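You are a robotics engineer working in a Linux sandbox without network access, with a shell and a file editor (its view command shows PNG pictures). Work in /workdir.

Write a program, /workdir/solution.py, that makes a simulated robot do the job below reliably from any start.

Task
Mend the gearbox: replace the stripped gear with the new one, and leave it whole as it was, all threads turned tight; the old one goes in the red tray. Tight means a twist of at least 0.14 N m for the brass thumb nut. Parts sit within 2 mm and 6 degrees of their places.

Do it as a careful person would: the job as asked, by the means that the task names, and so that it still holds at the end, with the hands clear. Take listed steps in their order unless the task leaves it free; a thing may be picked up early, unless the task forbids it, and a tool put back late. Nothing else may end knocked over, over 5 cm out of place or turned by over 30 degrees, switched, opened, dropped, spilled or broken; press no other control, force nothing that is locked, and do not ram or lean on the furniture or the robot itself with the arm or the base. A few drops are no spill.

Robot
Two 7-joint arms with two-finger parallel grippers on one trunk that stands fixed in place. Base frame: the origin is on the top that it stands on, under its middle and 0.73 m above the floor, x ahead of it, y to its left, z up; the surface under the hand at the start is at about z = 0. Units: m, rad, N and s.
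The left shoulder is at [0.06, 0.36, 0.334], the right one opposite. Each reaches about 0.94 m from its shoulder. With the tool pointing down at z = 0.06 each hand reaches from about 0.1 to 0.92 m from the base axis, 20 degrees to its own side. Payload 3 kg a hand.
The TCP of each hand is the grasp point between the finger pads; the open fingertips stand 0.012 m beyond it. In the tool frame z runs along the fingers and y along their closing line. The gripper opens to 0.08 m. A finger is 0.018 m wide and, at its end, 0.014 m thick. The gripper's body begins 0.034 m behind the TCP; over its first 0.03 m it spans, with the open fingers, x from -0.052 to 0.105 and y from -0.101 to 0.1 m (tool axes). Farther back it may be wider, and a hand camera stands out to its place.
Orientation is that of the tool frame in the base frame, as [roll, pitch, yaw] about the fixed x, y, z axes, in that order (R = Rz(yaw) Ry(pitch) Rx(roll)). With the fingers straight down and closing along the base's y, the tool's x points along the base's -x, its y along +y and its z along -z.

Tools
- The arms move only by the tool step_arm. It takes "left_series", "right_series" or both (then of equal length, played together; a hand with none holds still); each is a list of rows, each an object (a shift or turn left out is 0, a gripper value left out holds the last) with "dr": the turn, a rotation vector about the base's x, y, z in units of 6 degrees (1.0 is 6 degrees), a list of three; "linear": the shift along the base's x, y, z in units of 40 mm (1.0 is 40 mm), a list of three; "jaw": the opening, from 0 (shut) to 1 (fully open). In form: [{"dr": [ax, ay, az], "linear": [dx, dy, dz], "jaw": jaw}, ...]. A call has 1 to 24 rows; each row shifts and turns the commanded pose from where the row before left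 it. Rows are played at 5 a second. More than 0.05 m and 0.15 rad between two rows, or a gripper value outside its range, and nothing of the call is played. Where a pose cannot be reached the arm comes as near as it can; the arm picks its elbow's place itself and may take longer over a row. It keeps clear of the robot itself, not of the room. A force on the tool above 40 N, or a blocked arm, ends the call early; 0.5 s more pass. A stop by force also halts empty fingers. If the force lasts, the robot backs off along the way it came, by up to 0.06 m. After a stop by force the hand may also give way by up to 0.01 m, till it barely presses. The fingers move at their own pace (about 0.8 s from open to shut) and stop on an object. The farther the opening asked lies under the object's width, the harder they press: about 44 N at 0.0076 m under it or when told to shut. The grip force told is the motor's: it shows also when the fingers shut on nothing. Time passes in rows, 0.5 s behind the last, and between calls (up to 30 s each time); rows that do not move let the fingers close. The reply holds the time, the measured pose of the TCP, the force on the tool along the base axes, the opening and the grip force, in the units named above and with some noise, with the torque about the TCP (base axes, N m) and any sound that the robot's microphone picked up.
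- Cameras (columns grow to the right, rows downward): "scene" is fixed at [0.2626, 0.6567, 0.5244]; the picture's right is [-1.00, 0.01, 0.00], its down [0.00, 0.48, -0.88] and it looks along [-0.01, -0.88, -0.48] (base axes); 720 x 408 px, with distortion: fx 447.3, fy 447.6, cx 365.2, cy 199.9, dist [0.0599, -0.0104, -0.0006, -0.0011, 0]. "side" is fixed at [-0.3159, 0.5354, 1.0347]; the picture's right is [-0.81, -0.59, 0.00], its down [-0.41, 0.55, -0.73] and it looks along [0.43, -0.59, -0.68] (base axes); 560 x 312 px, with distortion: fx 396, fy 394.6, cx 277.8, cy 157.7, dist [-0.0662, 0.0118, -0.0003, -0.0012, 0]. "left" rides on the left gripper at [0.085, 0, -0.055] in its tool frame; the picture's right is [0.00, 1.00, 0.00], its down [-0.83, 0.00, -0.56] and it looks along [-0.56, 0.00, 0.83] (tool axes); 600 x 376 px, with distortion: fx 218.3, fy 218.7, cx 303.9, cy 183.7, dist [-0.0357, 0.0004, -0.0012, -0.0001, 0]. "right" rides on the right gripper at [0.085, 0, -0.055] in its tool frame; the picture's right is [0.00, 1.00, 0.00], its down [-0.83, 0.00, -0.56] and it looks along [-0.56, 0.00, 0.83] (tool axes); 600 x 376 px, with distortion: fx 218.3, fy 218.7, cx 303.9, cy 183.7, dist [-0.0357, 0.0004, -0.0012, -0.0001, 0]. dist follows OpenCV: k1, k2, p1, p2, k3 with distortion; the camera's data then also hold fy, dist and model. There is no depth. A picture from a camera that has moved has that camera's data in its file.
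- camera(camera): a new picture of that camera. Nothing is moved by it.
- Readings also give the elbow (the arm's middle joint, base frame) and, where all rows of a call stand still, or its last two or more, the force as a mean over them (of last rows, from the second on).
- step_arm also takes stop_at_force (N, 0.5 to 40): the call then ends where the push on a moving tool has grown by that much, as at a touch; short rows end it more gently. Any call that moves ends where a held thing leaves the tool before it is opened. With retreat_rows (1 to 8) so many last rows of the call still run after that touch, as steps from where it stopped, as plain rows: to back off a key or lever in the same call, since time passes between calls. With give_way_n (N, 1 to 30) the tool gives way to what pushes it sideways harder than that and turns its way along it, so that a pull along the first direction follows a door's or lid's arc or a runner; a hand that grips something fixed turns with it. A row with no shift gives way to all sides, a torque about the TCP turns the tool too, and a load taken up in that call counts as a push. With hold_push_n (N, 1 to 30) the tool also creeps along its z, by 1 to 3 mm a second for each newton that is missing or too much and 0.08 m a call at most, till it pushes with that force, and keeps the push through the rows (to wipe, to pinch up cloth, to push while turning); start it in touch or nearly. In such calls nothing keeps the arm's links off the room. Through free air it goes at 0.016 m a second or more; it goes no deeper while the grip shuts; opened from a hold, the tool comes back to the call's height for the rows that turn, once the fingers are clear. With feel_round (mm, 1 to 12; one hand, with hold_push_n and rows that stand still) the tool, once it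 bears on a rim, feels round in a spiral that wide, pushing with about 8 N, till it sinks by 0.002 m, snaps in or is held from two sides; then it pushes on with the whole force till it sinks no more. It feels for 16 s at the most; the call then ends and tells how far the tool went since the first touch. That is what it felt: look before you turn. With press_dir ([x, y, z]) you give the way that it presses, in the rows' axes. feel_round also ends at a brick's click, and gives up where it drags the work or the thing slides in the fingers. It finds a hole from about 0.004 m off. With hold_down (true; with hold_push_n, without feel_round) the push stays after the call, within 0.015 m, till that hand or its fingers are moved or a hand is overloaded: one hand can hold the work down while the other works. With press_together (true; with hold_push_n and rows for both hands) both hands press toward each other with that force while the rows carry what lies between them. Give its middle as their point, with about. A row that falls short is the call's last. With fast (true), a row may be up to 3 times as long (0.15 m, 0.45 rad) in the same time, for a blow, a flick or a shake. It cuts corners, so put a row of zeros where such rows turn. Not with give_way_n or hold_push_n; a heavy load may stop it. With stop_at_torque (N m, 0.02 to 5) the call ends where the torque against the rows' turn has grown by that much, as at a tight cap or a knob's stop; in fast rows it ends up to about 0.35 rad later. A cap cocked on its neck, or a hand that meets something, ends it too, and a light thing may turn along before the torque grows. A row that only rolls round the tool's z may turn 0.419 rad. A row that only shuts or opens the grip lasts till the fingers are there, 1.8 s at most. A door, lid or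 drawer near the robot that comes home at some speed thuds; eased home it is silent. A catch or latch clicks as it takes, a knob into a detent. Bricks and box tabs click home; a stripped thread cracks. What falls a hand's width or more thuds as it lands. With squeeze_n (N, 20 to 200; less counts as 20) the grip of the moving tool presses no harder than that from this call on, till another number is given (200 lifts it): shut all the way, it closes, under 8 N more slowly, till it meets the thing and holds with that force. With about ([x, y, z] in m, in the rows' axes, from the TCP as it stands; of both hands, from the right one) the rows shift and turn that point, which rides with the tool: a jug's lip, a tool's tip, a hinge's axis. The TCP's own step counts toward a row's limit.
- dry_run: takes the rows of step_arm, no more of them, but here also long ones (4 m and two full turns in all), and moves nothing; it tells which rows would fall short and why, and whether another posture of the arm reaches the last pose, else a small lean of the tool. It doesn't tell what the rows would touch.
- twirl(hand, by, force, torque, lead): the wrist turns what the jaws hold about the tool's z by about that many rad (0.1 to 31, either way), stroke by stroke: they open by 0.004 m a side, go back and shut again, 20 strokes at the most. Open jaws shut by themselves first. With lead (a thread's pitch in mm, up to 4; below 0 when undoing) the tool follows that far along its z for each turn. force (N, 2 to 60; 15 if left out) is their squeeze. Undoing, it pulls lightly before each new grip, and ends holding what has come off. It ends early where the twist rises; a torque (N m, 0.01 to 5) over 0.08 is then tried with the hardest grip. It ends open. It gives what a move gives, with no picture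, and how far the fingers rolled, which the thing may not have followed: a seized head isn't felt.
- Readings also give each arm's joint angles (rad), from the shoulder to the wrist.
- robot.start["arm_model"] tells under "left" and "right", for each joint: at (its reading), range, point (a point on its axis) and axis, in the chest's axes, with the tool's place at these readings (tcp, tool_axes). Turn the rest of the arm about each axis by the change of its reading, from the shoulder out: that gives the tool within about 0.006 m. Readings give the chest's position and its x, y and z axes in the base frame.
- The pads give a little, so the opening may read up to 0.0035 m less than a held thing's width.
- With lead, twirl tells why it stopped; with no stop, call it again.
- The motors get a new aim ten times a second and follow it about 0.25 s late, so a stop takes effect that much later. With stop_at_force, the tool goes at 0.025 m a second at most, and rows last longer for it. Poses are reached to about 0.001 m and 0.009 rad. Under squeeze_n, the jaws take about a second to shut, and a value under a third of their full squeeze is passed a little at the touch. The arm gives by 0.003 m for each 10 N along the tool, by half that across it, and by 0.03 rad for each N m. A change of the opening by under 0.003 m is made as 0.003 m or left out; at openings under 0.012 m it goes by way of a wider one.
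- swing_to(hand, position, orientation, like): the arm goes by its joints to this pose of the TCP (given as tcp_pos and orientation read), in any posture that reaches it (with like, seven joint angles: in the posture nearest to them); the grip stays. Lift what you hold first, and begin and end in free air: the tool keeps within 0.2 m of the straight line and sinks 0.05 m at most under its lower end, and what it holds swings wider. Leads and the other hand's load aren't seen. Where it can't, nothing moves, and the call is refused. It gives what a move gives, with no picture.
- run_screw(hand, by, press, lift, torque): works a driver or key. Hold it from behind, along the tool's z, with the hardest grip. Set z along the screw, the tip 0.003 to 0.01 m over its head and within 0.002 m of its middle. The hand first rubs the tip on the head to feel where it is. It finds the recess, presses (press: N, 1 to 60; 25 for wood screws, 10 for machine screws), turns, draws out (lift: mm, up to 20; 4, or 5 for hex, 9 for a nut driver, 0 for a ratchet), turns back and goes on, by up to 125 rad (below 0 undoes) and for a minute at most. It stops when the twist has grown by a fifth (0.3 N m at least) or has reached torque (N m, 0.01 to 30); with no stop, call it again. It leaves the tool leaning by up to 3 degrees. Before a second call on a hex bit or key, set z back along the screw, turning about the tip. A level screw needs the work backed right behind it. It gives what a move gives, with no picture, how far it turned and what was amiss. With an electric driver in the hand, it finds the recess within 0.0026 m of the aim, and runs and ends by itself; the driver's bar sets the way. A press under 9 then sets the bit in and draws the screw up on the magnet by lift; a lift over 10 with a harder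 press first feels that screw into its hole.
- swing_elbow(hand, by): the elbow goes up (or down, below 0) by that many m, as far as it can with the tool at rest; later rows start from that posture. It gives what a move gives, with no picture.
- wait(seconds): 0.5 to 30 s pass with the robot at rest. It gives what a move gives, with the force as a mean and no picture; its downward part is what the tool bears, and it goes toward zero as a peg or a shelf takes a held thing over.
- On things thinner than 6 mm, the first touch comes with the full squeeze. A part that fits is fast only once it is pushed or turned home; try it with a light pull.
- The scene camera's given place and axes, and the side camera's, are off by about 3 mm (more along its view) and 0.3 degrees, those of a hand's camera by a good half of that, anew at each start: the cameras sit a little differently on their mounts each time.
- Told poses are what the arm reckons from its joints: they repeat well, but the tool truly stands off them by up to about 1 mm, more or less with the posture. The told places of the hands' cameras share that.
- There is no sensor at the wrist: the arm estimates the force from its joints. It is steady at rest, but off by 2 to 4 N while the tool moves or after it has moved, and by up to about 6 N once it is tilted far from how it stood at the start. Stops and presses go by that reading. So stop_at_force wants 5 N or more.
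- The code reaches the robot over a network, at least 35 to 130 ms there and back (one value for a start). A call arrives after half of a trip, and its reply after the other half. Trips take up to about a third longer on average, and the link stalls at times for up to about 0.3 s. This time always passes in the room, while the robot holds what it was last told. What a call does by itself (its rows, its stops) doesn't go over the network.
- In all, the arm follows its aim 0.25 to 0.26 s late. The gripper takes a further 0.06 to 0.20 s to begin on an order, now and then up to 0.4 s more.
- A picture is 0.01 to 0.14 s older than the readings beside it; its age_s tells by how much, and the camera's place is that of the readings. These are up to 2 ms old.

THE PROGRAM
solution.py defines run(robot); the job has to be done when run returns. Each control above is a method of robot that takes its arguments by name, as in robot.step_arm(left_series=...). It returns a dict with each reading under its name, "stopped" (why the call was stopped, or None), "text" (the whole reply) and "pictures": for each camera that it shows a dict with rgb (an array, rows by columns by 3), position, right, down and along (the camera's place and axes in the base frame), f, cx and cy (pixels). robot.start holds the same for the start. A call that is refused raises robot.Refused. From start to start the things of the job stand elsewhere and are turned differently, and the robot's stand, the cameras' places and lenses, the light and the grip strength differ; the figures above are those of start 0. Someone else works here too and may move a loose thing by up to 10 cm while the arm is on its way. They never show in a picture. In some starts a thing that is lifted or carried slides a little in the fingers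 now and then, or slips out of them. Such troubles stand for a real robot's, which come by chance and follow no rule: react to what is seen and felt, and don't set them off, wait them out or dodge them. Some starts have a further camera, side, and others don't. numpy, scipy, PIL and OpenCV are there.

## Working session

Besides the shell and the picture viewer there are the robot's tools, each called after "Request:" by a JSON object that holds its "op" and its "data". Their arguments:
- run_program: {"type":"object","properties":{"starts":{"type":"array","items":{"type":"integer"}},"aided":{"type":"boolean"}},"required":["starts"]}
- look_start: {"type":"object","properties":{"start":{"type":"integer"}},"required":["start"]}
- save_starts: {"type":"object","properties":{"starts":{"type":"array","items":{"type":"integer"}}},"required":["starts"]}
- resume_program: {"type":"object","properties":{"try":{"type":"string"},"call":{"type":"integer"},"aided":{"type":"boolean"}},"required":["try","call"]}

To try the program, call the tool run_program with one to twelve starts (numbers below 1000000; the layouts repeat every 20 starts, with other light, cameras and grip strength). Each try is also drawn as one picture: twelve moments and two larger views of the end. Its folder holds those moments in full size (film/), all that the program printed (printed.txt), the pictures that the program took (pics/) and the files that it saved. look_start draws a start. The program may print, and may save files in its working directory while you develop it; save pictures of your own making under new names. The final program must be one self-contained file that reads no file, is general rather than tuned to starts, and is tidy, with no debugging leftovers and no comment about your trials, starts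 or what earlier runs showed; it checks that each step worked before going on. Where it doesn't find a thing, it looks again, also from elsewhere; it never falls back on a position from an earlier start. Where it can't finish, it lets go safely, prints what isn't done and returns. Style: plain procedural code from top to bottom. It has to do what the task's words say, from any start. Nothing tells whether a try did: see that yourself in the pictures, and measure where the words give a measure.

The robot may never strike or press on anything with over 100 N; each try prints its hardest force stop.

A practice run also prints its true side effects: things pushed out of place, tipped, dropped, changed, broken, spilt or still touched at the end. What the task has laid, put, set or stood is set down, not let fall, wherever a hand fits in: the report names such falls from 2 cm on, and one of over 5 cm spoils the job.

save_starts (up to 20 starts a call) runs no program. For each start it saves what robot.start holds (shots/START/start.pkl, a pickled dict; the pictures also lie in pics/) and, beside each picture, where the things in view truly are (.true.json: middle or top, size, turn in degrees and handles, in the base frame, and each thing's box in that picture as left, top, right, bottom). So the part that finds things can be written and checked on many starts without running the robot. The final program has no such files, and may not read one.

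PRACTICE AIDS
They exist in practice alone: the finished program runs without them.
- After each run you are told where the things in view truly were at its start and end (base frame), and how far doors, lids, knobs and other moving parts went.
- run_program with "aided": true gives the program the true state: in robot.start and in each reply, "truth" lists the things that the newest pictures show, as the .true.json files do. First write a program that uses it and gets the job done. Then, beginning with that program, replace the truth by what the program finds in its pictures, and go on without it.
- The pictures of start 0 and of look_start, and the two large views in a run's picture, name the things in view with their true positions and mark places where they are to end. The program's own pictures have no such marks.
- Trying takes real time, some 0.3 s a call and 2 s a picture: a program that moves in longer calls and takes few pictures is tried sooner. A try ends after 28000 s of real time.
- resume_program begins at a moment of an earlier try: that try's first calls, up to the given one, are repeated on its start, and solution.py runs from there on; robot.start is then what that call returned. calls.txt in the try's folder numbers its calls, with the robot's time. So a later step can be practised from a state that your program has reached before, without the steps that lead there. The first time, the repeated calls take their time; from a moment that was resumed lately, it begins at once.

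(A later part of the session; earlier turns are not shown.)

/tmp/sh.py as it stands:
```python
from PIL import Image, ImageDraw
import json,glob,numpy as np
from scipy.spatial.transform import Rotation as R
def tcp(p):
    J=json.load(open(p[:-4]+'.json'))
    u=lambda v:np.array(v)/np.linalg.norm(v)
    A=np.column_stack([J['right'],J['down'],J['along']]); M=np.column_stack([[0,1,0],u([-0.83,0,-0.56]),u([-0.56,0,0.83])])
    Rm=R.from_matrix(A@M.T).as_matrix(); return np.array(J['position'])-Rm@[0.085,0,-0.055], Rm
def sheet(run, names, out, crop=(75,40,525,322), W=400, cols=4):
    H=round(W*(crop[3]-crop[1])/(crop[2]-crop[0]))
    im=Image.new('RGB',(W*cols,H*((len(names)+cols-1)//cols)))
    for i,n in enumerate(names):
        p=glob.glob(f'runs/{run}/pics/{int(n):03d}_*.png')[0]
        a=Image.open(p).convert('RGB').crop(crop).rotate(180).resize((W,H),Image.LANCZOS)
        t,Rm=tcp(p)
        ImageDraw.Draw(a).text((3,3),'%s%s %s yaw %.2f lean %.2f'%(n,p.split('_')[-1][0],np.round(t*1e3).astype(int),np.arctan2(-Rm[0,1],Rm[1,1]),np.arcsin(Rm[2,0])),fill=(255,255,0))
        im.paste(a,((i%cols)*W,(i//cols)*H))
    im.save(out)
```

Request:
{"op": "run_program", "data": {"starts": [710,711,712,713,714,715,716,717,718,719,720,722]}}

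```text
start 710: the program ran to its end; ended at 774 s after 513 calls; force stops 0; side effects: none; picture: runs/066_start710/film.png
truly, at the start (base frame, m): gear middle [0.262, -0.225, 0.025], turned 142.0 degrees; gearbox lid middle [0.263, -0.064, 0.076], turned -90.0 degrees; brass thumb nut middle [0.309, -0.041, 0.076], turned -90.0 degrees; brass thumb nut middle [0.217, -0.093, 0.076], turned -90.0 degrees; swing knob middle [0.253, -0.053, 0.104], turned -90.0 degrees; scrap top [0.263, 0.202, 0.013], turned -90.0 degrees; gearbox leaflet middle [0.494, -0.054, 0.133], turned -95.0 degrees; yellow t-shirt middle [0.479, -0.453, 0.035], its own corners (two of the hem, then the upper outer ends) [[0.56, -0.457, 0.002], [0.484, -0.476, 0.001], [0.463, -0.355, 0.001], [0.54, -0.526, 0.003]], the middle of its top edge [0.388, -0.4, 0.002], 17% lying open; blue shorts middle [0.502, 0.333, 0.033], its own corners (two of the hem, then the upper outer ends) [[0.554, 0.324, 0.001], [0.549, 0.441, 0.001], [0.441, 0.456, 0.003], [0.414, 0.306, 0.003]], the middle of its top edge [0.485, 0.411, 0.001], 18% lying open; motor on its stand middle [0.26, 0.001, 0.061], turned -90.0 degrees; red tray middle [0.263, 0.202, 0.02], turned -90.0 degrees
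truly, at the end (base frame, m): gear middle [0.254, -0.054, 0.067], turned -162.0 degrees; gearbox lid middle [0.263, -0.066, 0.076], turned -90.0 degrees; brass thumb nut middle [0.309, -0.042, 0.076], turned -77.0 degrees; brass thumb nut middle [0.218, -0.094, 0.076], turned 156.0 degrees; swing knob middle [0.254, -0.054, 0.104], turned -91.0 degrees; stripped gear middle [0.267, 0.197, 0.029], turned 38.0 degrees; scrap top [0.263, 0.201, 0.013], turned -90.0 degrees
The gearbox is mended, and the old gear is in the red tray.

start 711: the program ran to its end; ended at 764 s after 505 calls; force stops 0; side effects: none; picture: runs/066_start711/film.png
truly, at the start (base frame, m): gear middle [0.324, -0.302, 0.025], turned -53.0 degrees; gearbox lid middle [0.263, -0.064, 0.076], turned -90.0 degrees; brass thumb nut middle [0.309, -0.041, 0.076], turned -90.0 degrees; brass thumb nut middle [0.217, -0.093, 0.076], turned -90.0 degrees; swing knob middle [0.253, -0.053, 0.104], turned -90.0 degrees; scrap top [0.263, 0.202, 0.013], turned -90.0 degrees; gearbox leaflet middle [0.488, -0.069, 0.133], turned -90.0 degrees; blue shorts middle [0.502, 0.333, 0.033], its own corners (two of the hem, then the upper outer ends) [[0.554, 0.324, 0.001], [0.549, 0.441, 0.001], [0.441, 0.456, 0.003], [0.414, 0.306, 0.003]], the middle of its top edge [0.485, 0.411, 0.001], 18% lying open; yellow t-shirt middle [0.479, -0.453, 0.035], its own corners (two of the hem, then the upper outer ends) [[0.56, -0.457, 0.002], [0.484, -0.476, 0.001], [0.463, -0.355, 0.001], [0.54, -0.526, 0.003]], the middle of its top edge [0.388, -0.4, 0.002], 17% lying open; motor on its stand middle [0.26, 0.001, 0.061], turned -90.0 degrees; red tray middle [0.263, 0.202, 0.02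], turned -90.0 degrees; repair board middle [0.263, -0.058, 0.005], turned -90.0 degrees
truly, at the end (base frame, m): gear middle [0.251, -0.051, 0.067], turned -87.0 degrees; gearbox lid middle [0.261, -0.063, 0.076], turned -90.0 degrees; brass thumb nut middle [0.307, -0.04, 0.076], turned -98.0 degrees; brass thumb nut middle [0.214, -0.091, 0.076], turned 67.0 degrees; swing knob middle [0.251, -0.051, 0.104], turned -90.0 degrees; stripped gear middle [0.263, 0.198, 0.029], turned 36.0 degrees; scrap top [0.262, 0.203, 0.013], turned -90.0 degrees
The gearbox is mended, and the old gear is in the red tray.

start 712: the program ran to its end; ended at 787 s after 502 calls; force stops 0; side effects: none; picture: runs/066_start712/film.png
truly, at the start (base frame, m): gear middle [0.26, -0.207, 0.025], turned -97.0 degrees; gearbox lid middle [0.263, 0.036, 0.076], turned -90.0 degrees; brass thumb nut middle [0.309, 0.059, 0.076], turned -90.0 degrees; brass thumb nut middle [0.217, 0.007, 0.076], turned -90.0 degrees; swing knob middle [0.253, 0.047, 0.104], turned -90.0 degrees; scrap top [0.263, 0.302, 0.013], turned -90.0 degrees; gearbox leaflet middle [0.509, 0.014, 0.133], turned -95.0 degrees; blue shorts middle [0.502, 0.433, 0.033], its own corners (two of the hem, then the upper outer ends) [[0.554, 0.424, 0.001], [0.549, 0.541, 0.001], [0.441, 0.555, 0.003], [0.414, 0.406, 0.003]], the middle of its top edge [0.486, 0.511, 0.001], 18% lying open; yellow t-shirt middle [0.479, -0.353, 0.035], its own corners (two of the hem, then the upper outer ends) [[0.56, -0.358, 0.002], [0.484, -0.376, 0.001], [0.463, -0.255, 0.001], [0.54, -0.426, 0.003]], the middle of its top edge [0.387, -0.3, 0.002], 17% lying open; red tray middle [0.263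, 0.302, 0.02], turned -90.0 degrees; motor on its stand middle [0.26, 0.101, 0.061], turned -90.0 degrees; repair board middle [0.263, 0.042, 0.005], turned -90.0 degrees
truly, at the end (base frame, m): gearbox lid middle [0.261, 0.034, 0.076], turned -91.0 degrees; brass thumb nut middle [0.307, 0.057, 0.076], turned 167.0 degrees; brass thumb nut middle [0.214, 0.006, 0.076], turned 161.0 degrees; swing knob middle [0.251, 0.046, 0.104], turned -91.0 degrees; stripped gear middle [0.262, 0.305, 0.029], turned 37.0 degrees; scrap top [0.262, 0.301, 0.013], turned -90.0 degrees
The gearbox is mended, and the old gear is in the red tray.

start 713: the program ran to its end; ended at 763 s after 520 calls; force stops 0; side effects: none; picture: runs/066_start713/film.png
truly, at the start (base frame, m): gear middle [0.233, -0.178, 0.025], turned -141.0 degrees; gearbox lid middle [0.263, -0.064, 0.076], turned -90.0 degrees; brass thumb nut middle [0.309, -0.041, 0.076], turned -90.0 degrees; brass thumb nut middle [0.217, -0.093, 0.076], turned -90.0 degrees; swing knob middle [0.253, -0.053, 0.104], turned -90.0 degrees; scrap top [0.263, 0.202, 0.013], turned -90.0 degrees; yellow t-shirt middle [0.479, -0.453, 0.035], its own corners (two of the hem, then the upper outer ends) [[0.56, -0.457, 0.002], [0.484, -0.476, 0.001], [0.463, -0.355, 0.001], [0.54, -0.526, 0.003]], the middle of its top edge [0.388, -0.4, 0.002], 17% lying open; gearbox leaflet middle [0.483, -0.121, 0.133], turned -92.0 degrees; motor on its stand middle [0.26, 0.001, 0.061], turned -90.0 degrees; blue shorts middle [0.502, 0.333, 0.033], its own corners (two of the hem, then the upper outer ends) [[0.554, 0.324, 0.001], [0.549, 0.441, 0.001], [0.441, 0.456, 0.003], [0.414, 0.306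, 0.003]], the middle of its top edge [0.485, 0.411, 0.001], 18% lying open; red tray middle [0.263, 0.202, 0.02], turned -90.0 degrees
truly, at the end (base frame, m): gear middle [0.253, -0.052, 0.067], turned -74.0 degrees; gearbox lid middle [0.263, -0.063, 0.076], turned -91.0 degrees; brass thumb nut middle [0.308, -0.041, 0.076], turned 175.0 degrees; brass thumb nut middle [0.216, -0.092, 0.076], turned 162.0 degrees; swing knob middle [0.252, -0.052, 0.104], turned -89.0 degrees; stripped gear middle [0.265, 0.201, 0.029], turned 36.0 degrees; scrap top [0.263, 0.202, 0.013], turned -90.0 degrees
Setback: the second nut slipped out of the fingers.
The gearbox is mended, and the old gear is in the red tray.

start 714: the program ran to its end; ended at 804 s after 528 calls; force stops 0; side effects: none; picture: runs/066_start714/film.png
truly, at the start (base frame, m): gear middle [0.193, -0.184, 0.025], turned -115.0 degrees; gearbox lid middle [0.263, -0.014, 0.076], turned -90.0 degrees; brass thumb nut middle [0.309, 0.009, 0.076], turned -90.0 degrees; brass thumb nut middle [0.217, -0.043, 0.076], turned -90.0 degrees; swing knob middle [0.253, -0.003, 0.104], turned -90.0 degrees; scrap top [0.263, 0.252, 0.013], turned -90.0 degrees; gearbox leaflet middle [0.502, -0.063, 0.133], turned -84.0 degrees; blue shorts middle [0.502, 0.383, 0.033], its own corners (two of the hem, then the upper outer ends) [[0.554, 0.374, 0.001], [0.549, 0.491, 0.001], [0.441, 0.505, 0.003], [0.414, 0.356, 0.003]], the middle of its top edge [0.486, 0.461, 0.001], 18% lying open; motor on its stand middle [0.26, 0.051, 0.061], turned -90.0 degrees; red tray middle [0.263, 0.252, 0.02], turned -90.0 degrees; yellow t-shirt middle [0.479, -0.403, 0.035], its own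 corners (two of the hem, then the upper outer ends) [[0.56, -0.408, 0.002], [0.484, -0.426, 0.001], [0.463, -0.305, 0.001], [0.54, -0.476, 0.003]], the middle of its top edge [0.387, -0.35, 0.002], 17% lying open; repair board middle [0.263, -0.008, 0.005], turned -90.0 degrees
truly, at the end (base frame, m): gear middle [0.255, -0.003, 0.067], turned -53.0 degrees; gearbox lid middle [0.264, -0.014, 0.076], turned -90.0 degrees; brass thumb nut middle [0.311, 0.01, 0.076], turned -97.0 degrees; brass thumb nut middle [0.219, -0.043, 0.076], turned 68.0 degrees; swing knob middle [0.255, -0.003, 0.104], turned -91.0 degrees; stripped gear middle [0.262, 0.251, 0.029], turned 41.0 degrees; scrap top [0.263, 0.252, 0.013], turned -90.0 degrees
The gearbox is mended, and the old gear is in the red tray.

start 715: the program ran to its end; ended at 747 s after 491 calls; force stops 0; side effects: none; picture: runs/066_start715/film.png
truly, at the start (base frame, m): gear middle [0.332, -0.188, 0.025], turned -168.0 degrees; gearbox lid middle [0.263, 0.036, 0.076], turned -90.0 degrees; brass thumb nut middle [0.309, 0.059, 0.076], turned -90.0 degrees; brass thumb nut middle [0.217, 0.007, 0.076], turned -90.0 degrees; swing knob middle [0.253, 0.047, 0.104], turned -90.0 degrees; scrap top [0.263, 0.302, 0.013], turned -90.0 degrees; blue shorts middle [0.502, 0.433, 0.033], its own corners (two of the hem, then the upper outer ends) [[0.554, 0.424, 0.001], [0.549, 0.541, 0.001], [0.441, 0.556, 0.003], [0.414, 0.406, 0.003]], the middle of its top edge [0.485, 0.511, 0.001], 18% lying open; gearbox leaflet middle [0.508, 0.005, 0.133], turned -93.0 degrees; red tray middle [0.263, 0.302, 0.02], turned -90.0 degrees; motor on its stand middle [0.26, 0.101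, 0.061], turned -90.0 degrees; repair board middle [0.263, 0.042, 0.005], turned -90.0 degrees; yellow t-shirt middle [0.479, -0.353, 0.035], its own corners (two of the hem, then the upper outer ends) [[0.56, -0.357, 0.002], [0.484, -0.376, 0.001], [0.463, -0.255, 0.001], [0.54, -0.426, 0.003]], the middle of its top edge [0.388, -0.3, 0.002], 17% lying open
truly, at the end (base frame, m): gear middle [0.252, 0.048, 0.067], turned 150.0 degrees; gearbox lid middle [0.262, 0.037, 0.076], turned -90.0 degrees; brass thumb nut middle [0.308, 0.059, 0.076], turned -90.0 degrees; brass thumb nut middle [0.215, 0.008, 0.076], turned 161.0 degrees; swing knob middle [0.252, 0.048, 0.104], turned -91.0 degrees; stripped gear middle [0.262, 0.305, 0.029], turned 29.0 degrees; scrap top [0.263, 0.303, 0.013], turned -90.0 degrees
The gearbox is mended, and the old gear is in the red tray.

start 716: the program ran to its end; ended at 766 s after 508 calls; force stops 0; side effects: none; picture: runs/066_start716/film.png
truly, at the start (base frame, m): gear middle [0.238, -0.242, 0.025], turned 99.0 degrees; gearbox lid middle [0.263, -0.064, 0.076], turned -90.0 degrees; brass thumb nut middle [0.309, -0.041, 0.076], turned -90.0 degrees; brass thumb nut middle [0.217, -0.093, 0.076], turned -90.0 degrees; swing knob middle [0.253, -0.053, 0.104], turned -90.0 degrees; scrap top [0.263, 0.202, 0.013], turned -90.0 degrees; gearbox leaflet middle [0.518, -0.095, 0.133], turned -92.0 degrees; yellow t-shirt middle [0.479, -0.453, 0.035], its own corners (two of the hem, then the upper outer ends) [[0.56, -0.458, 0.002], [0.484, -0.476, 0.001], [0.463, -0.355, 0.001], [0.54, -0.526, 0.003]], the middle of its top edge [0.387, -0.4, 0.002], 17% lying open; blue shorts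 middle [0.502, 0.333, 0.033], its own corners (two of the hem, then the upper outer ends) [[0.554, 0.324, 0.001], [0.549, 0.441, 0.001], [0.441, 0.455, 0.003], [0.414, 0.306, 0.003]], the middle of its top edge [0.486, 0.411, 0.001], 18% lying open; motor on its stand middle [0.26, 0.001, 0.061], turned -90.0 degrees; red tray middle [0.263, 0.202, 0.02], turned -90.0 degrees; repair board middle [0.263, -0.058, 0.005], turned -90.0 degrees
truly, at the end (base frame, m): gear middle [0.25, -0.053, 0.067], turned 158.0 degrees; gearbox lid middle [0.261, -0.064, 0.076], turned -90.0 degrees; brass thumb nut middle [0.307, -0.042, 0.076], turned -99.0 degrees; brass thumb nut middle [0.214, -0.093, 0.076], turned 157.0 degrees; swing knob middle [0.251, -0.053, 0.104], turned -92.0 degrees; stripped gear middle [0.261, 0.196, 0.029], turned 30.0 degrees; scrap top [0.262, 0.202, 0.013], turned -90.0 degrees
The gearbox is mended, and the old gear is in the red tray.

start 717: the program ran to its end; ended at 587 s after 311 calls; force stops 0; side effects: none; picture: runs/066_start717/film.png
truly, at the start (base frame, m): gear middle [0.337, -0.3, 0.025], turned 95.0 degrees; gearbox lid middle [0.263, -0.064, 0.076], turned -90.0 degrees; brass thumb nut middle [0.309, -0.041, 0.076], turned -90.0 degrees; brass thumb nut middle [0.217, -0.093, 0.076], turned -90.0 degrees; swing knob middle [0.253, -0.053, 0.104], turned -90.0 degrees; scrap top [0.263, 0.202, 0.013], turned -90.0 degrees; gearbox leaflet middle [0.51, -0.105, 0.133], turned -89.0 degrees; yellow t-shirt middle [0.479, -0.453, 0.035], its own corners (two of the hem, then the upper outer ends) [[0.56, -0.458, 0.002], [0.484, -0.476, 0.001], [0.463, -0.355, 0.001], [0.54, -0.526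, 0.003]], the middle of its top edge [0.387, -0.4, 0.002], 17% lying open; blue shorts middle [0.502, 0.333, 0.033], its own corners (two of the hem, then the upper outer ends) [[0.554, 0.324, 0.001], [0.549, 0.441, 0.001], [0.441, 0.455, 0.003], [0.414, 0.306, 0.003]], the middle of its top edge [0.486, 0.411, 0.001], 18% lying open
truly, at the end (base frame, m): gear middle [0.337, -0.3, 0.025], turned 95.0 degrees; gearbox lid middle [0.263, -0.064, 0.077], turned -90.0 degrees; brass thumb nut middle [0.319, -0.143, 0.016], turned -108.0 degrees; brass thumb nut middle [0.217, -0.093, 0.076], turned -90.0 degrees; swing knob middle [0.324, -0.187, 0.022], turned -44.0 degrees; scrap top [0.263, 0.202, 0.013], turned -90.0 degrees
Setback: the first nut slipped out of the fingers.
Setback: neither hand can get at the first nut.
Setback: neither hand can get at the first nut.
Setback: neither hand can get at the first nut.
Setback: neither hand can get at the first nut.
Setback: neither hand can get at the first nut.
Setback: neither hand can get at the first nut.
Setback: neither hand can get at the first nut.
Setback: neither hand can get at the first nut.
Setback: neither hand can get at the first nut.
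Setback: neither hand can get at the first nut.
Setback: neither hand can get at the first nut.
Not done: undo the first nut; undo the second nut; lift the lid off; put the old gear in the red tray; put the new gear in; put the lid on; tighten the first nut; tighten the second nut; press the knob on.

start 718: the program ran to its end; ended at 742 s after 498 calls; force stops 0; side effects: none; picture: runs/066_start718/film.png
truly, at the start (base frame, m): gear middle [0.335, -0.161, 0.025], turned 75.0 degrees; gearbox lid middle [0.263, -0.064, 0.076], turned -90.0 degrees; brass thumb nut middle [0.309, -0.041, 0.076], turned -90.0 degrees; brass thumb nut middle [0.217, -0.093, 0.076], turned -90.0 degrees; swing knob middle [0.253, -0.053, 0.104], turned -90.0 degrees; scrap top [0.263, 0.202, 0.013], turned -90.0 degrees; yellow t-shirt middle [0.479, -0.453, 0.035], its own corners (two of the hem, then the upper outer ends) [[0.56, -0.458, 0.002], [0.484, -0.476, 0.001], [0.463, -0.355, 0.001], [0.54, -0.526, 0.003]], the middle of its top edge [0.387, -0.4, 0.002], 17% lying open; gearbox leaflet middle [0.496, -0.082, 0.133], turned -85.0 degrees; blue shorts middle [0.502, 0.333, 0.033], its own corners (two of the hem, then the upper outer ends) [[0.554, 0.324, 0.001], [0.549, 0.441, 0.001], [0.441, 0.455, 0.003], [0.414, 0.306, 0.003]], the middle of its top edge [0.486, 0.411, 0.001], 18% lying open; motor on its stand middle [0.26, 0.001, 0.061], turned -90.0 degrees; red tray middle [0.263, 0.202, 0.02], turned -90.0 degrees
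truly, at the end (base frame, m): gear middle [0.252, -0.054, 0.067], turned 32.0 degrees; gearbox lid middle [0.262, -0.065, 0.076], turned -90.0 degrees; brass thumb nut middle [0.308, -0.042, 0.076], turned -101.0 degrees; brass thumb nut middle [0.215, -0.094, 0.076], turned 65.0 degrees; swing knob middle [0.252, -0.054, 0.104], turned -91.0 degrees; stripped gear middle [0.263, 0.197, 0.029], turned 37.0 degrees; scrap top [0.263, 0.201, 0.013], turned -90.0 degrees
The gearbox is mended, and the old gear is in the red tray.

start 719: the program ran to its end; ended at 795 s after 533 calls; force stops 0; side effects: none; picture: runs/066_start719/film.png
truly, at the start (base frame, m): gear middle [0.24, -0.204, 0.025], turned -109.0 degrees; gearbox lid middle [0.263, -0.064, 0.076], turned -90.0 degrees; brass thumb nut middle [0.309, -0.041, 0.076], turned -90.0 degrees; brass thumb nut middle [0.217, -0.093, 0.076], turned -90.0 degrees; swing knob middle [0.253, -0.053, 0.104], turned -90.0 degrees; scrap top [0.263, 0.202, 0.013], turned -90.0 degrees; blue shorts middle [0.502, 0.333, 0.033], its own corners (two of the hem, then the upper outer ends) [[0.554, 0.324, 0.001], [0.549, 0.441, 0.001], [0.441, 0.455, 0.003], [0.414, 0.306, 0.003]], the middle of its top edge [0.486, 0.411, 0.001], 18% lying open; gearbox leaflet middle [0.516, -0.056, 0.133], turned -89.0 degrees; yellow t-shirt middle [0.479, -0.453, 0.035], its own corners (two of the hem, then the upper outer ends) [[0.56, -0.458, 0.002], [0.484, -0.476, 0.001], [0.463, -0.355, 0.001], [0.54, -0.526, 0.003]], the middle of its top edge [0.387, -0.4, 0.002], 17% lying open; red tray middle [0.263, 0.202, 0.02], turned -90.0 degrees; motor on its stand middle [0.26, 0.001, 0.061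], turned -90.0 degrees
truly, at the end (base frame, m): gear middle [0.254, -0.054, 0.067], turned -51.0 degrees; gearbox lid middle [0.264, -0.065, 0.076], turned -90.0 degrees; brass thumb nut middle [0.31, -0.042, 0.076], turned -102.0 degrees; brass thumb nut middle [0.218, -0.094, 0.076], turned -27.0 degrees; swing knob middle [0.254, -0.054, 0.104], turned -90.0 degrees; stripped gear middle [0.263, 0.199, 0.029], turned 35.0 degrees; scrap top [0.264, 0.202, 0.013], turned -90.0 degrees
The gearbox is mended, and the old gear is in the red tray.

start 720: the program ran to its end; ended at 3550 s after 1454 calls; force stops 0; side effects: none; picture: runs/066_start720/film.png
truly, at the start (base frame, m): gear middle [0.239, -0.315, 0.025], turned 171.0 degrees; gearbox lid middle [0.263, -0.114, 0.076], turned -90.0 degrees; brass thumb nut middle [0.309, -0.091, 0.076], turned -90.0 degrees; brass thumb nut middle [0.217, -0.143, 0.076], turned -90.0 degrees; swing knob middle [0.253, -0.103, 0.104], turned -90.0 degrees; scrap top [0.263, 0.152, 0.013], turned -90.0 degrees; gearbox leaflet middle [0.476, -0.083, 0.133], turned -90.0 degrees; yellow t-shirt middle [0.479, -0.503, 0.035], its own corners (two of the hem, then the upper outer ends) [[0.56, -0.507, 0.002], [0.484, -0.526, 0.001], [0.463, -0.405, 0.001], [0.54, -0.576, 0.003]], the middle of its top edge [0.388, -0.45, 0.002], 17% lying open; motor on its stand middle [0.26, -0.049, 0.061], turned -90.0 degrees
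truly, at the end (base frame, m): gear middle [0.239, -0.314, 0.025], turned 171.0 degrees; gearbox lid middle [0.263, -0.113, 0.077], turned -90.0 degrees; brass thumb nut middle [0.294, -0.388, 0.016], turned 115.0 degrees; brass thumb nut middle [0.228, -0.105, 0.027], turned -170.0 degrees; swing knob middle [0.233, -0.221, 0.022], turned 68.0 degrees; scrap top [0.263, 0.153, 0.013], turned -90.0 degrees
Setback: the second nut slipped out of the fingers.
Setback: the second nut was not found.
Setback: the second nut was not found.
Setback: the second nut was not found.
Setback: the second nut was not found.
Setback: the second nut was not found.
Setback: the second nut was not found.
Setback: the second nut was not found.
Setback: the second nut was not found.
Setback: the second nut was not found.
Setback: the second nut was not found.
Setback: the second nut was not found.
Not done: undo the second nut; lift the lid off; put the old gear in the red tray; put the new gear in; put the lid on; tighten the first nut; tighten the second nut; press the knob on.

start 722: the program ran to its end; ended at 768 s after 508 calls; force stops 0; side effects: none; picture: runs/066_start722/film.png
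truly, at the start (base frame, m): gear middle [0.225, -0.21, 0.025], turned 159.0 degrees; gearbox lid middle [0.263, -0.114, 0.076], turned -90.0 degrees; brass thumb nut middle [0.309, -0.091, 0.076], turned -90.0 degrees; brass thumb nut middle [0.217, -0.143, 0.076], turned -90.0 degrees; swing knob middle [0.253, -0.103, 0.104], turned -90.0 degrees; scrap top [0.263, 0.152, 0.013], turned -90.0 degrees; gearbox leaflet middle [0.521, -0.081, 0.133], turned -89.0 degrees; yellow t-shirt middle [0.479, -0.503, 0.035], its own corners (two of the hem, then the upper outer ends) [[0.56, -0.507, 0.002], [0.484, -0.526, 0.001], [0.463, -0.405, 0.001], [0.54, -0.576, 0.003]], the middle of its top edge [0.388, -0.45, 0.002], 17% lying open; blue shorts middle [0.502, 0.283, 0.033], its own corners (two of the hem, then the upper outer ends) [[0.554, 0.274, 0.001], [0.549, 0.391, 0.001], [0.441, 0.406, 0.003], [0.414, 0.256, 0.003]], the middle of its top edge [0.485, 0.361, 0.001], 18% lying open; motor on its stand middle [0.26, -0.049, 0.061], turned -90.0 degrees; red tray middle [0.263, 0.152, 0.02], turned -90.0 degrees
truly, at the end (base frame, m): gear middle [0.253, -0.104, 0.067], turned 141.0 degrees; gearbox lid middle [0.264, -0.115, 0.076], turned -90.0 degrees; brass thumb nut middle [0.31, -0.092, 0.076], turned 168.0 degrees; brass thumb nut middle [0.218, -0.144, 0.076], turned 142.0 degrees; swing knob middle [0.254, -0.104, 0.104], turned -91.0 degrees; stripped gear middle [0.267, 0.147, 0.029], turned 34.0 degrees; scrap top [0.264, 0.152, 0.013], turned -90.0 degrees
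The gearbox is mended, and the old gear is in the red tray.
```

```bash
cd /workdir && for s in 717 720; do ls runs/066_start$s/pics | grep png | sed 's/_left.png/L/; s/_right.png/R/' | sort -n | sed -n 5,48p | tr '\n' ' '; echo; done; cat src/y_toss.py
```

```text
007L 009L 013L 015L 017L 023L 036L 041L 045L 059L 066L 071L 123L 127L 137R 139R 141R 143R 153R 161R 177R 181R 196R 201R 216R 221R 236R 240R 256R 260R 275R 279R 294R 298R 313R 318R 333R 337R 
007L 009L 013L 015L 017L 023L 029L 041L 045L 068L 076L 083L 131L 138L 141L 197L 201L 203L 205L 210L 214L 217L 219L 224L 228L 230L 233L 238L 242L 247L 251L 256L 260L 262L 264L 269L 273L 277L 285L 289L 293L 298L 307L 315R 

# ================================================================ practice-only: drop parts, then recover them
_rng = np.random.default_rng()
_tossed = set()
def toss(key):
    name, n = key.rsplit('#', 1)
    if key not in _tossed:
        hold(name, "left")
        _tossed.add(key)
        at = apply(S.board, [_rng.uniform(-0.04, 0.06), _rng.uniform(-0.26, -0.16), _rng.uniform(0.10, 0.14)])
        lean = _rng.choice([0.0, 0.5, 0.75, 0.75])
        yaw = _rng.uniform(-0.4, 0.4) if lean else middle_yaw(at)
        travel(tool_at(at, yaw, lean))
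        S.held = None
        v = _rng.uniform(-1, 1, 2) * (0.012, 0.02)
        play([row([*v, 0]), {**row([*v, 0]), "jaw": 0.6}, row([*v, 0]), row([*v, 0])])
        S.reading = S.robot.wait(seconds=2)
        S.hints[name] = [np.r_[measured()[:2, 3], 0.02]]
        print('%6.1f' % S.reading['time_s'], 'TOSSED', name, 'lean', lean, np.round(S.hints[name][0], 3))
    hold(name, "left")
    print('%6.1f' % S.reading['time_s'], 'RECOVERED', name)
    set_down()
STEPS = STEPS[:3] + tuple((toss, f'{name}#{n}', f'toss {name}') for n in range(2) for name in ('first nut', 'knob', 'new gear'))
_persist0 = persist
def persist(step, *a):
    if step is not toss: return _persist0(step, *a)
    for _ in range(4):
        try:
            step(*a); return True
        except (Setback, S.robot.Refused) as reason:
            print(f"Setback: {reason}.")
    print('GAVE UP', a)
    return not S.held
```

```bash
cd /workdir && cmp solution.py bak/solution_066.py && python - <<'E'
exec(open('/tmp/sh.py').read())
sheet('066_start720',[197,201,203,205,210,214,285,289],'/tmp/a.png',crop=(125,60,475,279))
sheet('066_start717',[123,127,153,161],'/tmp/b.png',crop=(125,60,475,279))
a,b=Image.open('/tmp/a.png'),Image.open('/tmp/b.png'); c=Image.new('RGB',(a.width,a.height+b.height)); c.paste(a,(0,0)); c.paste(b,(0,a.height)); c.save('/tmp/a.png')
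E
```

```text
(no output)
```

View /tmp/a.png

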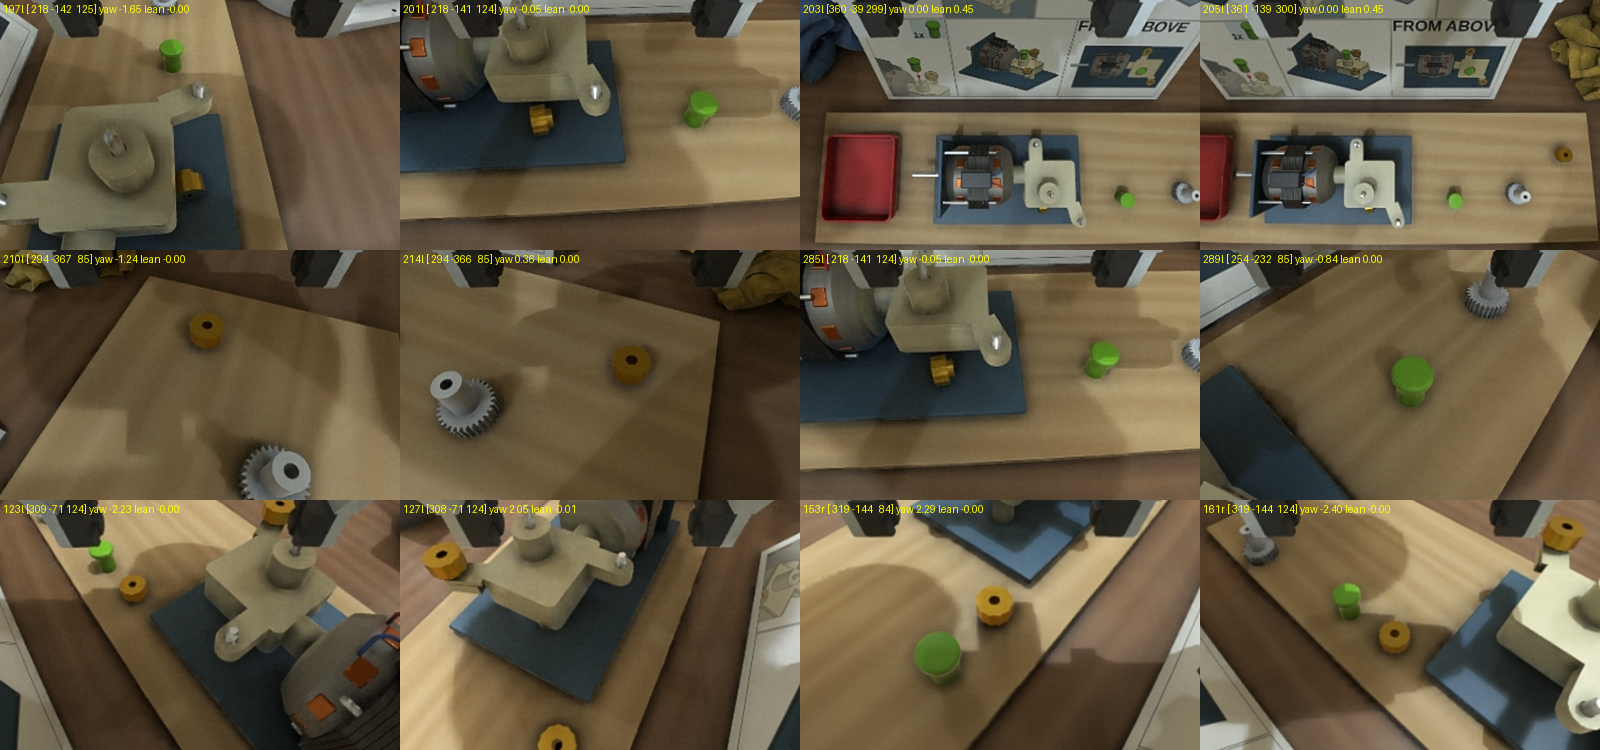

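```bash
cd /workdir; ls; wc -l src/*; cat mk.sh; cat src/a_shapes.py
```

```text
bak
brief.sh
crop.py
dev
ed.py
fk.py
lg.sh
mk.sh
mkres.py
mont.py
off.py
pics
res.py
runs
shots
sm.py
solution.py
src
start0
tab.py
tg.py
  213 src/a_shapes.py
  385 src/b_sight.py
  301 src/c_motion.py
  823 src/d_job.py
   20 src/v_resume.py
   35 src/w_block.py
   31 src/x_toss_old.py
   33 src/y_toss.py
   86 src/z_debug.py
 1927 total
#!/bin/bash
cd /workdir; cat src/a_shapes.py src/b_sight.py src/c_motion.py src/d_job.py > solution.py
for f in "$@"; do cat src/$f.py >> solution.py; done
python3 -c "import runpy; runpy.run_path('solution.py')" && wc -l solution.py
"""Mends the gearbox: knob, nuts and lid come off, the gears are swapped, and all goes back on.

Things are found by colour and then measured by fitting their outlines to the edges in the pictures
of the hand cameras. Places are 4x4 frames in metres; the sizes of shapes are given in millimetres.
"""
from types import SimpleNamespace

import cv2
import numpy as np
from scipy.ndimage import distance_transform_edt, uniform_filter1d
from scipy.spatial.transform import Rotation

MM = 0.001
UP = np.array([0.0, 0.0, 1.0])
DOWN = np.diag([-1.0, 1.0, -1.0])

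# What the program knows as it goes along; filled in by run().
S = SimpleNamespace()


class Setback(Exception):
    """A step did not work out."""


# ---------------------------------------------------------------- frames

def turn(vector):
    return Rotation.from_rotvec(vector).as_matrix()


def frame(at=(0, 0, 0), rotation=np.eye(3)):
    T = np.eye(4)
    T[:3, :3], T[:3, 3] = rotation, at
    return T


def apply(T, points):
    return np.asarray(points) @ T[:3, :3].T + T[:3, 3]


def apply_each(frames, points):
    return np.einsum("nij,pj->npi", frames[:, :3, :3], points) + frames[:, None, :3, 3]


def raised(T, height):
    return frame(height * UP) @ T


def nudged(T, step, axes=np.eye(3)):
    """T shifted by step[:3] and turned about its own origin by step[3:], along the given axes."""
    return frame(T[:3, 3] + axes @ step[:3], turn(axes @ step[3:]) @ T[:3, :3])


def unit(v):
    return v / np.maximum(np.linalg.norm(v, axis=-1, keepdims=True), 1e-12)


def wrap(angle):
    return (angle + np.pi) % (2 * np.pi) - np.pi


def heading(rotation):
    """The part of a rotation that is about the vertical."""
    _, _, z, w = Rotation.from_matrix(rotation).as_quat()
    return wrap(2 * np.arctan2(z, w))


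def tilt_of(T):
    return np.arccos(np.clip(T[2, 2], -1, 1))


def tool_at(at, yaw, lean=0.0):
    """A tool pose with the fingers down; a lean above 0 lifts the camera's side."""
    return frame(at, turn(yaw * UP) @ turn([0, lean, 0]) @ DOWN)


# ---------------------------------------------------------------- shapes

def ring(radius, sides=32, at=(0, 0)):
    angles = np.arange(sides) * 2 * np.pi / sides
    return np.column_stack([np.cos(angles), np.sin(angles)]) * radius + at


def oblong(x0, x1, y0, y1, radius=0):
    if not radius:
        return np.array([[x1, y1], [x0, y1], [x0, y0], [x1, y0]], float)
    centres = oblong(x0 + radius, x1 - radius, y0 + radius, y1 - radius)
    return np.array([centre + radius * np.array([np.cos(a), np.sin(a)])
                     for k, centre in enumerate(centres)
                     for a in (k + np.linspace(0, 1, 5)) * np.pi / 2])


def lug(centre, degrees, length):
    angles = np.linspace(-np.pi / 2, np.pi / 2, 11)
    points = np.vstack([8 * np.column_stack([np.cos(angles), np.sin(angles)]),
                        [[-length, 8], [-length, -8]]])
    return points @ turn(np.radians(degrees) * UP)[:2, :2].T + centre


def solid(low, z0, z1, high=None, rims=("sharp", "sharp"), sides=True):
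    """A convex prism with points along its edges.

    A "sharp" rim shows wherever it faces the camera, a "round" one only as a silhouette, and None
    not at all. An edge point holds its place, its direction, the normals of its two faces, a place
    just outside the solid, and whether it is sharp.
    """
    A = np.column_stack([low, np.full(len(low), z0)]) * MM
    B = np.column_stack([low if high is None else high, np.full(len(low), z1)]) * MM
    A2, B2 = np.roll(A, -1, 0), np.roll(B, -1, 0)
    normals = unit(np.cross(A2 - A, B - A))
    edges = []
    for k, normal in enumerate(normals):
        for a, b, other, style, inward in ((A[k], A2[k], -UP, rims[0], UP),
                                           (B[k], B2[k], UP, rims[1], -UP),
                                           (A[k], B[k], normals[k - 1], sides and "sharp", 0 * UP)):
            count = max(1, round(np.linalg.norm(b - a) / 0.002)) if style else 0
            for share in np.arange(count) + 0.5:
                p = a + share / count * (b - a)
                edges.append([*p, *unit(b - a), *normal, *other,
                              *(p + 0.0003 * normal + 0.0002 * inward),
                              style == "sharp" and normal @ other < 0.8])
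    return SimpleNamespace(normals=np.vstack([normals, UP, -UP]), corners=np.vstack([A, B]),
                           offsets=np.r_[(normals * A).sum(1), z1 * MM, -z0 * MM],
                           edges=np.array(edges).reshape(-1, 16))


def bulk(low, z0, z1, high=None):
    """A solid that only hides things and stands in the way."""
    return solid(low, z0, z1, high, rims=(None, None), sides=False)


def hole(radius, z, at=(0, 0), facing=1):
    """The rim of a hole in a level face."""
    A = np.column_stack([ring(radius, 12, at), np.full(12, z)]) * MM
    B = np.roll(A, -1, 0)
    middle, face = (A + B) / 2, np.tile(facing * UP, (12, 1))
    edges = np.column_stack([middle, unit(B - A), face, face, middle + 0.0002 * face, np.ones(12)])
    return SimpleNamespace(normals=UP[None], corners=A, offsets=np.array([-1.0]), edges=edges)


def fingers(opening):
    half = opening / MM / 2
    shape = []
    for side in (1, -1):
        tip, low, high = (oblong(-x, x, *sorted((side * (half + a), side * (half + b))))
                          for x, a, b in ((10, -0.5, 16), (12, 8, 42), (10.5, 1, 18)))
        shape += [bulk(tip, -9, 13), bulk(low, -40, -5, high)]
    return shape


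# The gearbox's frame lies under its spindle, level with the table, with y toward the motor.
BOARD = 0.009
PLANK = bulk(oblong(-86, 106, -336, 326), 0, 9)
STUDS = ((56, 12), (-36, -40))
CASE = oblong(-20, 36, -36, 26, 5)
LUGS = [lug(STUDS[0], 0, 22), lug(STUDS[1], 201.8, 21.5)]
STAND = ([solid(oblong(-55, 70, -60, 140), 9, 15.7), solid(CASE, 43, 66)]
         + [solid(outline, 58.3, 66) for outline in LUGS]
         + [solid(ring(2.6, 12), 86, 99.4, rims=(None, "round"))]
         + [solid(ring(3, 12, at), 69, 78, rims=(None, "round")) for at in STUDS]
         + [bulk(oblong(-14, 46, 38, 56), 20, 88), bulk(oblong(-30, 62, 56, 140), 20, 100),
            bulk(oblong(4, 28, 60, 140), 100, 112), bulk(oblong(-40, 72, 140, 150), 9, 112),
            bulk(oblong(10, 22, 150, 190), 50, 65)])
LID = ([solid(outline, 0, 3) for outline in [CASE] + LUGS]
       + [solid(ring(12), 3, 21, rims=(None, "sharp")), hole(2.95, 21)]
       + [hole(3.4, 3, at) for at in STUDS])
NUT = [solid(ring(10.7), 4, 14), solid(ring(7, 24), 0, 3.9, rims=("sharp", None)),
       hole(3, 14), hole(3, 0, facing=-1)]
KNOB = [solid(ring(7.5), 0, 19, rims=("sharp", None)),
        solid(ring(10.5), 20, 24, rims=("round", "round"))]
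GEAR = [solid(ring(13.9), 0, 11), solid(ring(6.95, 24), 11, 32, rims=(None, "sharp")),
        hole(2.65, 32), hole(2.65, 0, facing=-1)]

# Colours: the logarithms of red over green and of blue over green, and the spread of each. The old gear
# mirrors what is round it, so a third figure tells how much darker than that it is.
GREEN = ((-0.38, -0.90), (0.15, 0.40))
BRASS = ((0.24, -1.05), (0.15, 0.32))
BEIGE = ((-0.02, -0.13), (0.07, 0.16))
WHITE = ((-0.04, 0.06), (0.09, 0.13))
BROWN = ((0.45, -0.38, -0.50), (0.35, 0.30, 0.32))
BLUE = ((-0.34, 0.38), (0.20, 0.22))
RED = ((1.00, -0.02), (0.35, 0.40))


def part(shape, colour, seat, middle, size, grip, waist, entry, steady, lying):
    """A part's looks and handling, from millimetres and radians.

    seat: its place on the gearbox; middle, size: the centre and radius of its bulk; grip: the height
    of the TCP over its base in a square grip; waist: the height at which to take it at a slant;
    entry: how far above its seat it meets its pin; steady: the tilt from which it rights itself;
    lying: the tilts at which it comes to rest on its side.
    """
    return SimpleNamespace(shape=shape, colour=colour, seat=frame(np.array(seat) * MM),
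                           middle=np.array(middle) * MM, size=size * MM, grip=grip * MM,
                           waist=waist * MM, entry=entry * MM, steady=steady, lying=lying,
                           corners=np.vstack([s.corners for s in shape]))


PARTS = {
    "knob": part(KNOB, GREEN, (0, 0, 91), (0, 0, 14), 11, 18, 19, 10.5, 0.3, [1.45]),
    "first nut": part(NUT, BRASS, (*STUDS[0], 69), (0, 0, 8), 10, 14.5, 13, 9.5, 0.55, [0.82, 1.57]),
    "second nut": part(NUT, BRASS, (*STUDS[1], 69), (0, 0, 8), 10, 14.5, 13, 9.5, 0.55, [0.82, 1.57]),
    "lid": part(LID, BEIGE, (0, 0, 66), (7, -4, 5), 30, 20, 15, 16, 0.6, []),
    "old gear": part(GEAR, BROWN, (0, 0, 51), (0, 0, 11), 14, 31, 24, 50, 0.6, [1.57, 1.89]),
    "new gear": part(GEAR, WHITE, (0, 0, 51), (0, 0, 11), 14, 31, 24, 50, 0.6, [1.57, 1.89]),
}


def underside(name, T):
    """The height of the lowest point of a part at T."""
    return apply(T, PARTS[name].corners)[:, 2].min()
```

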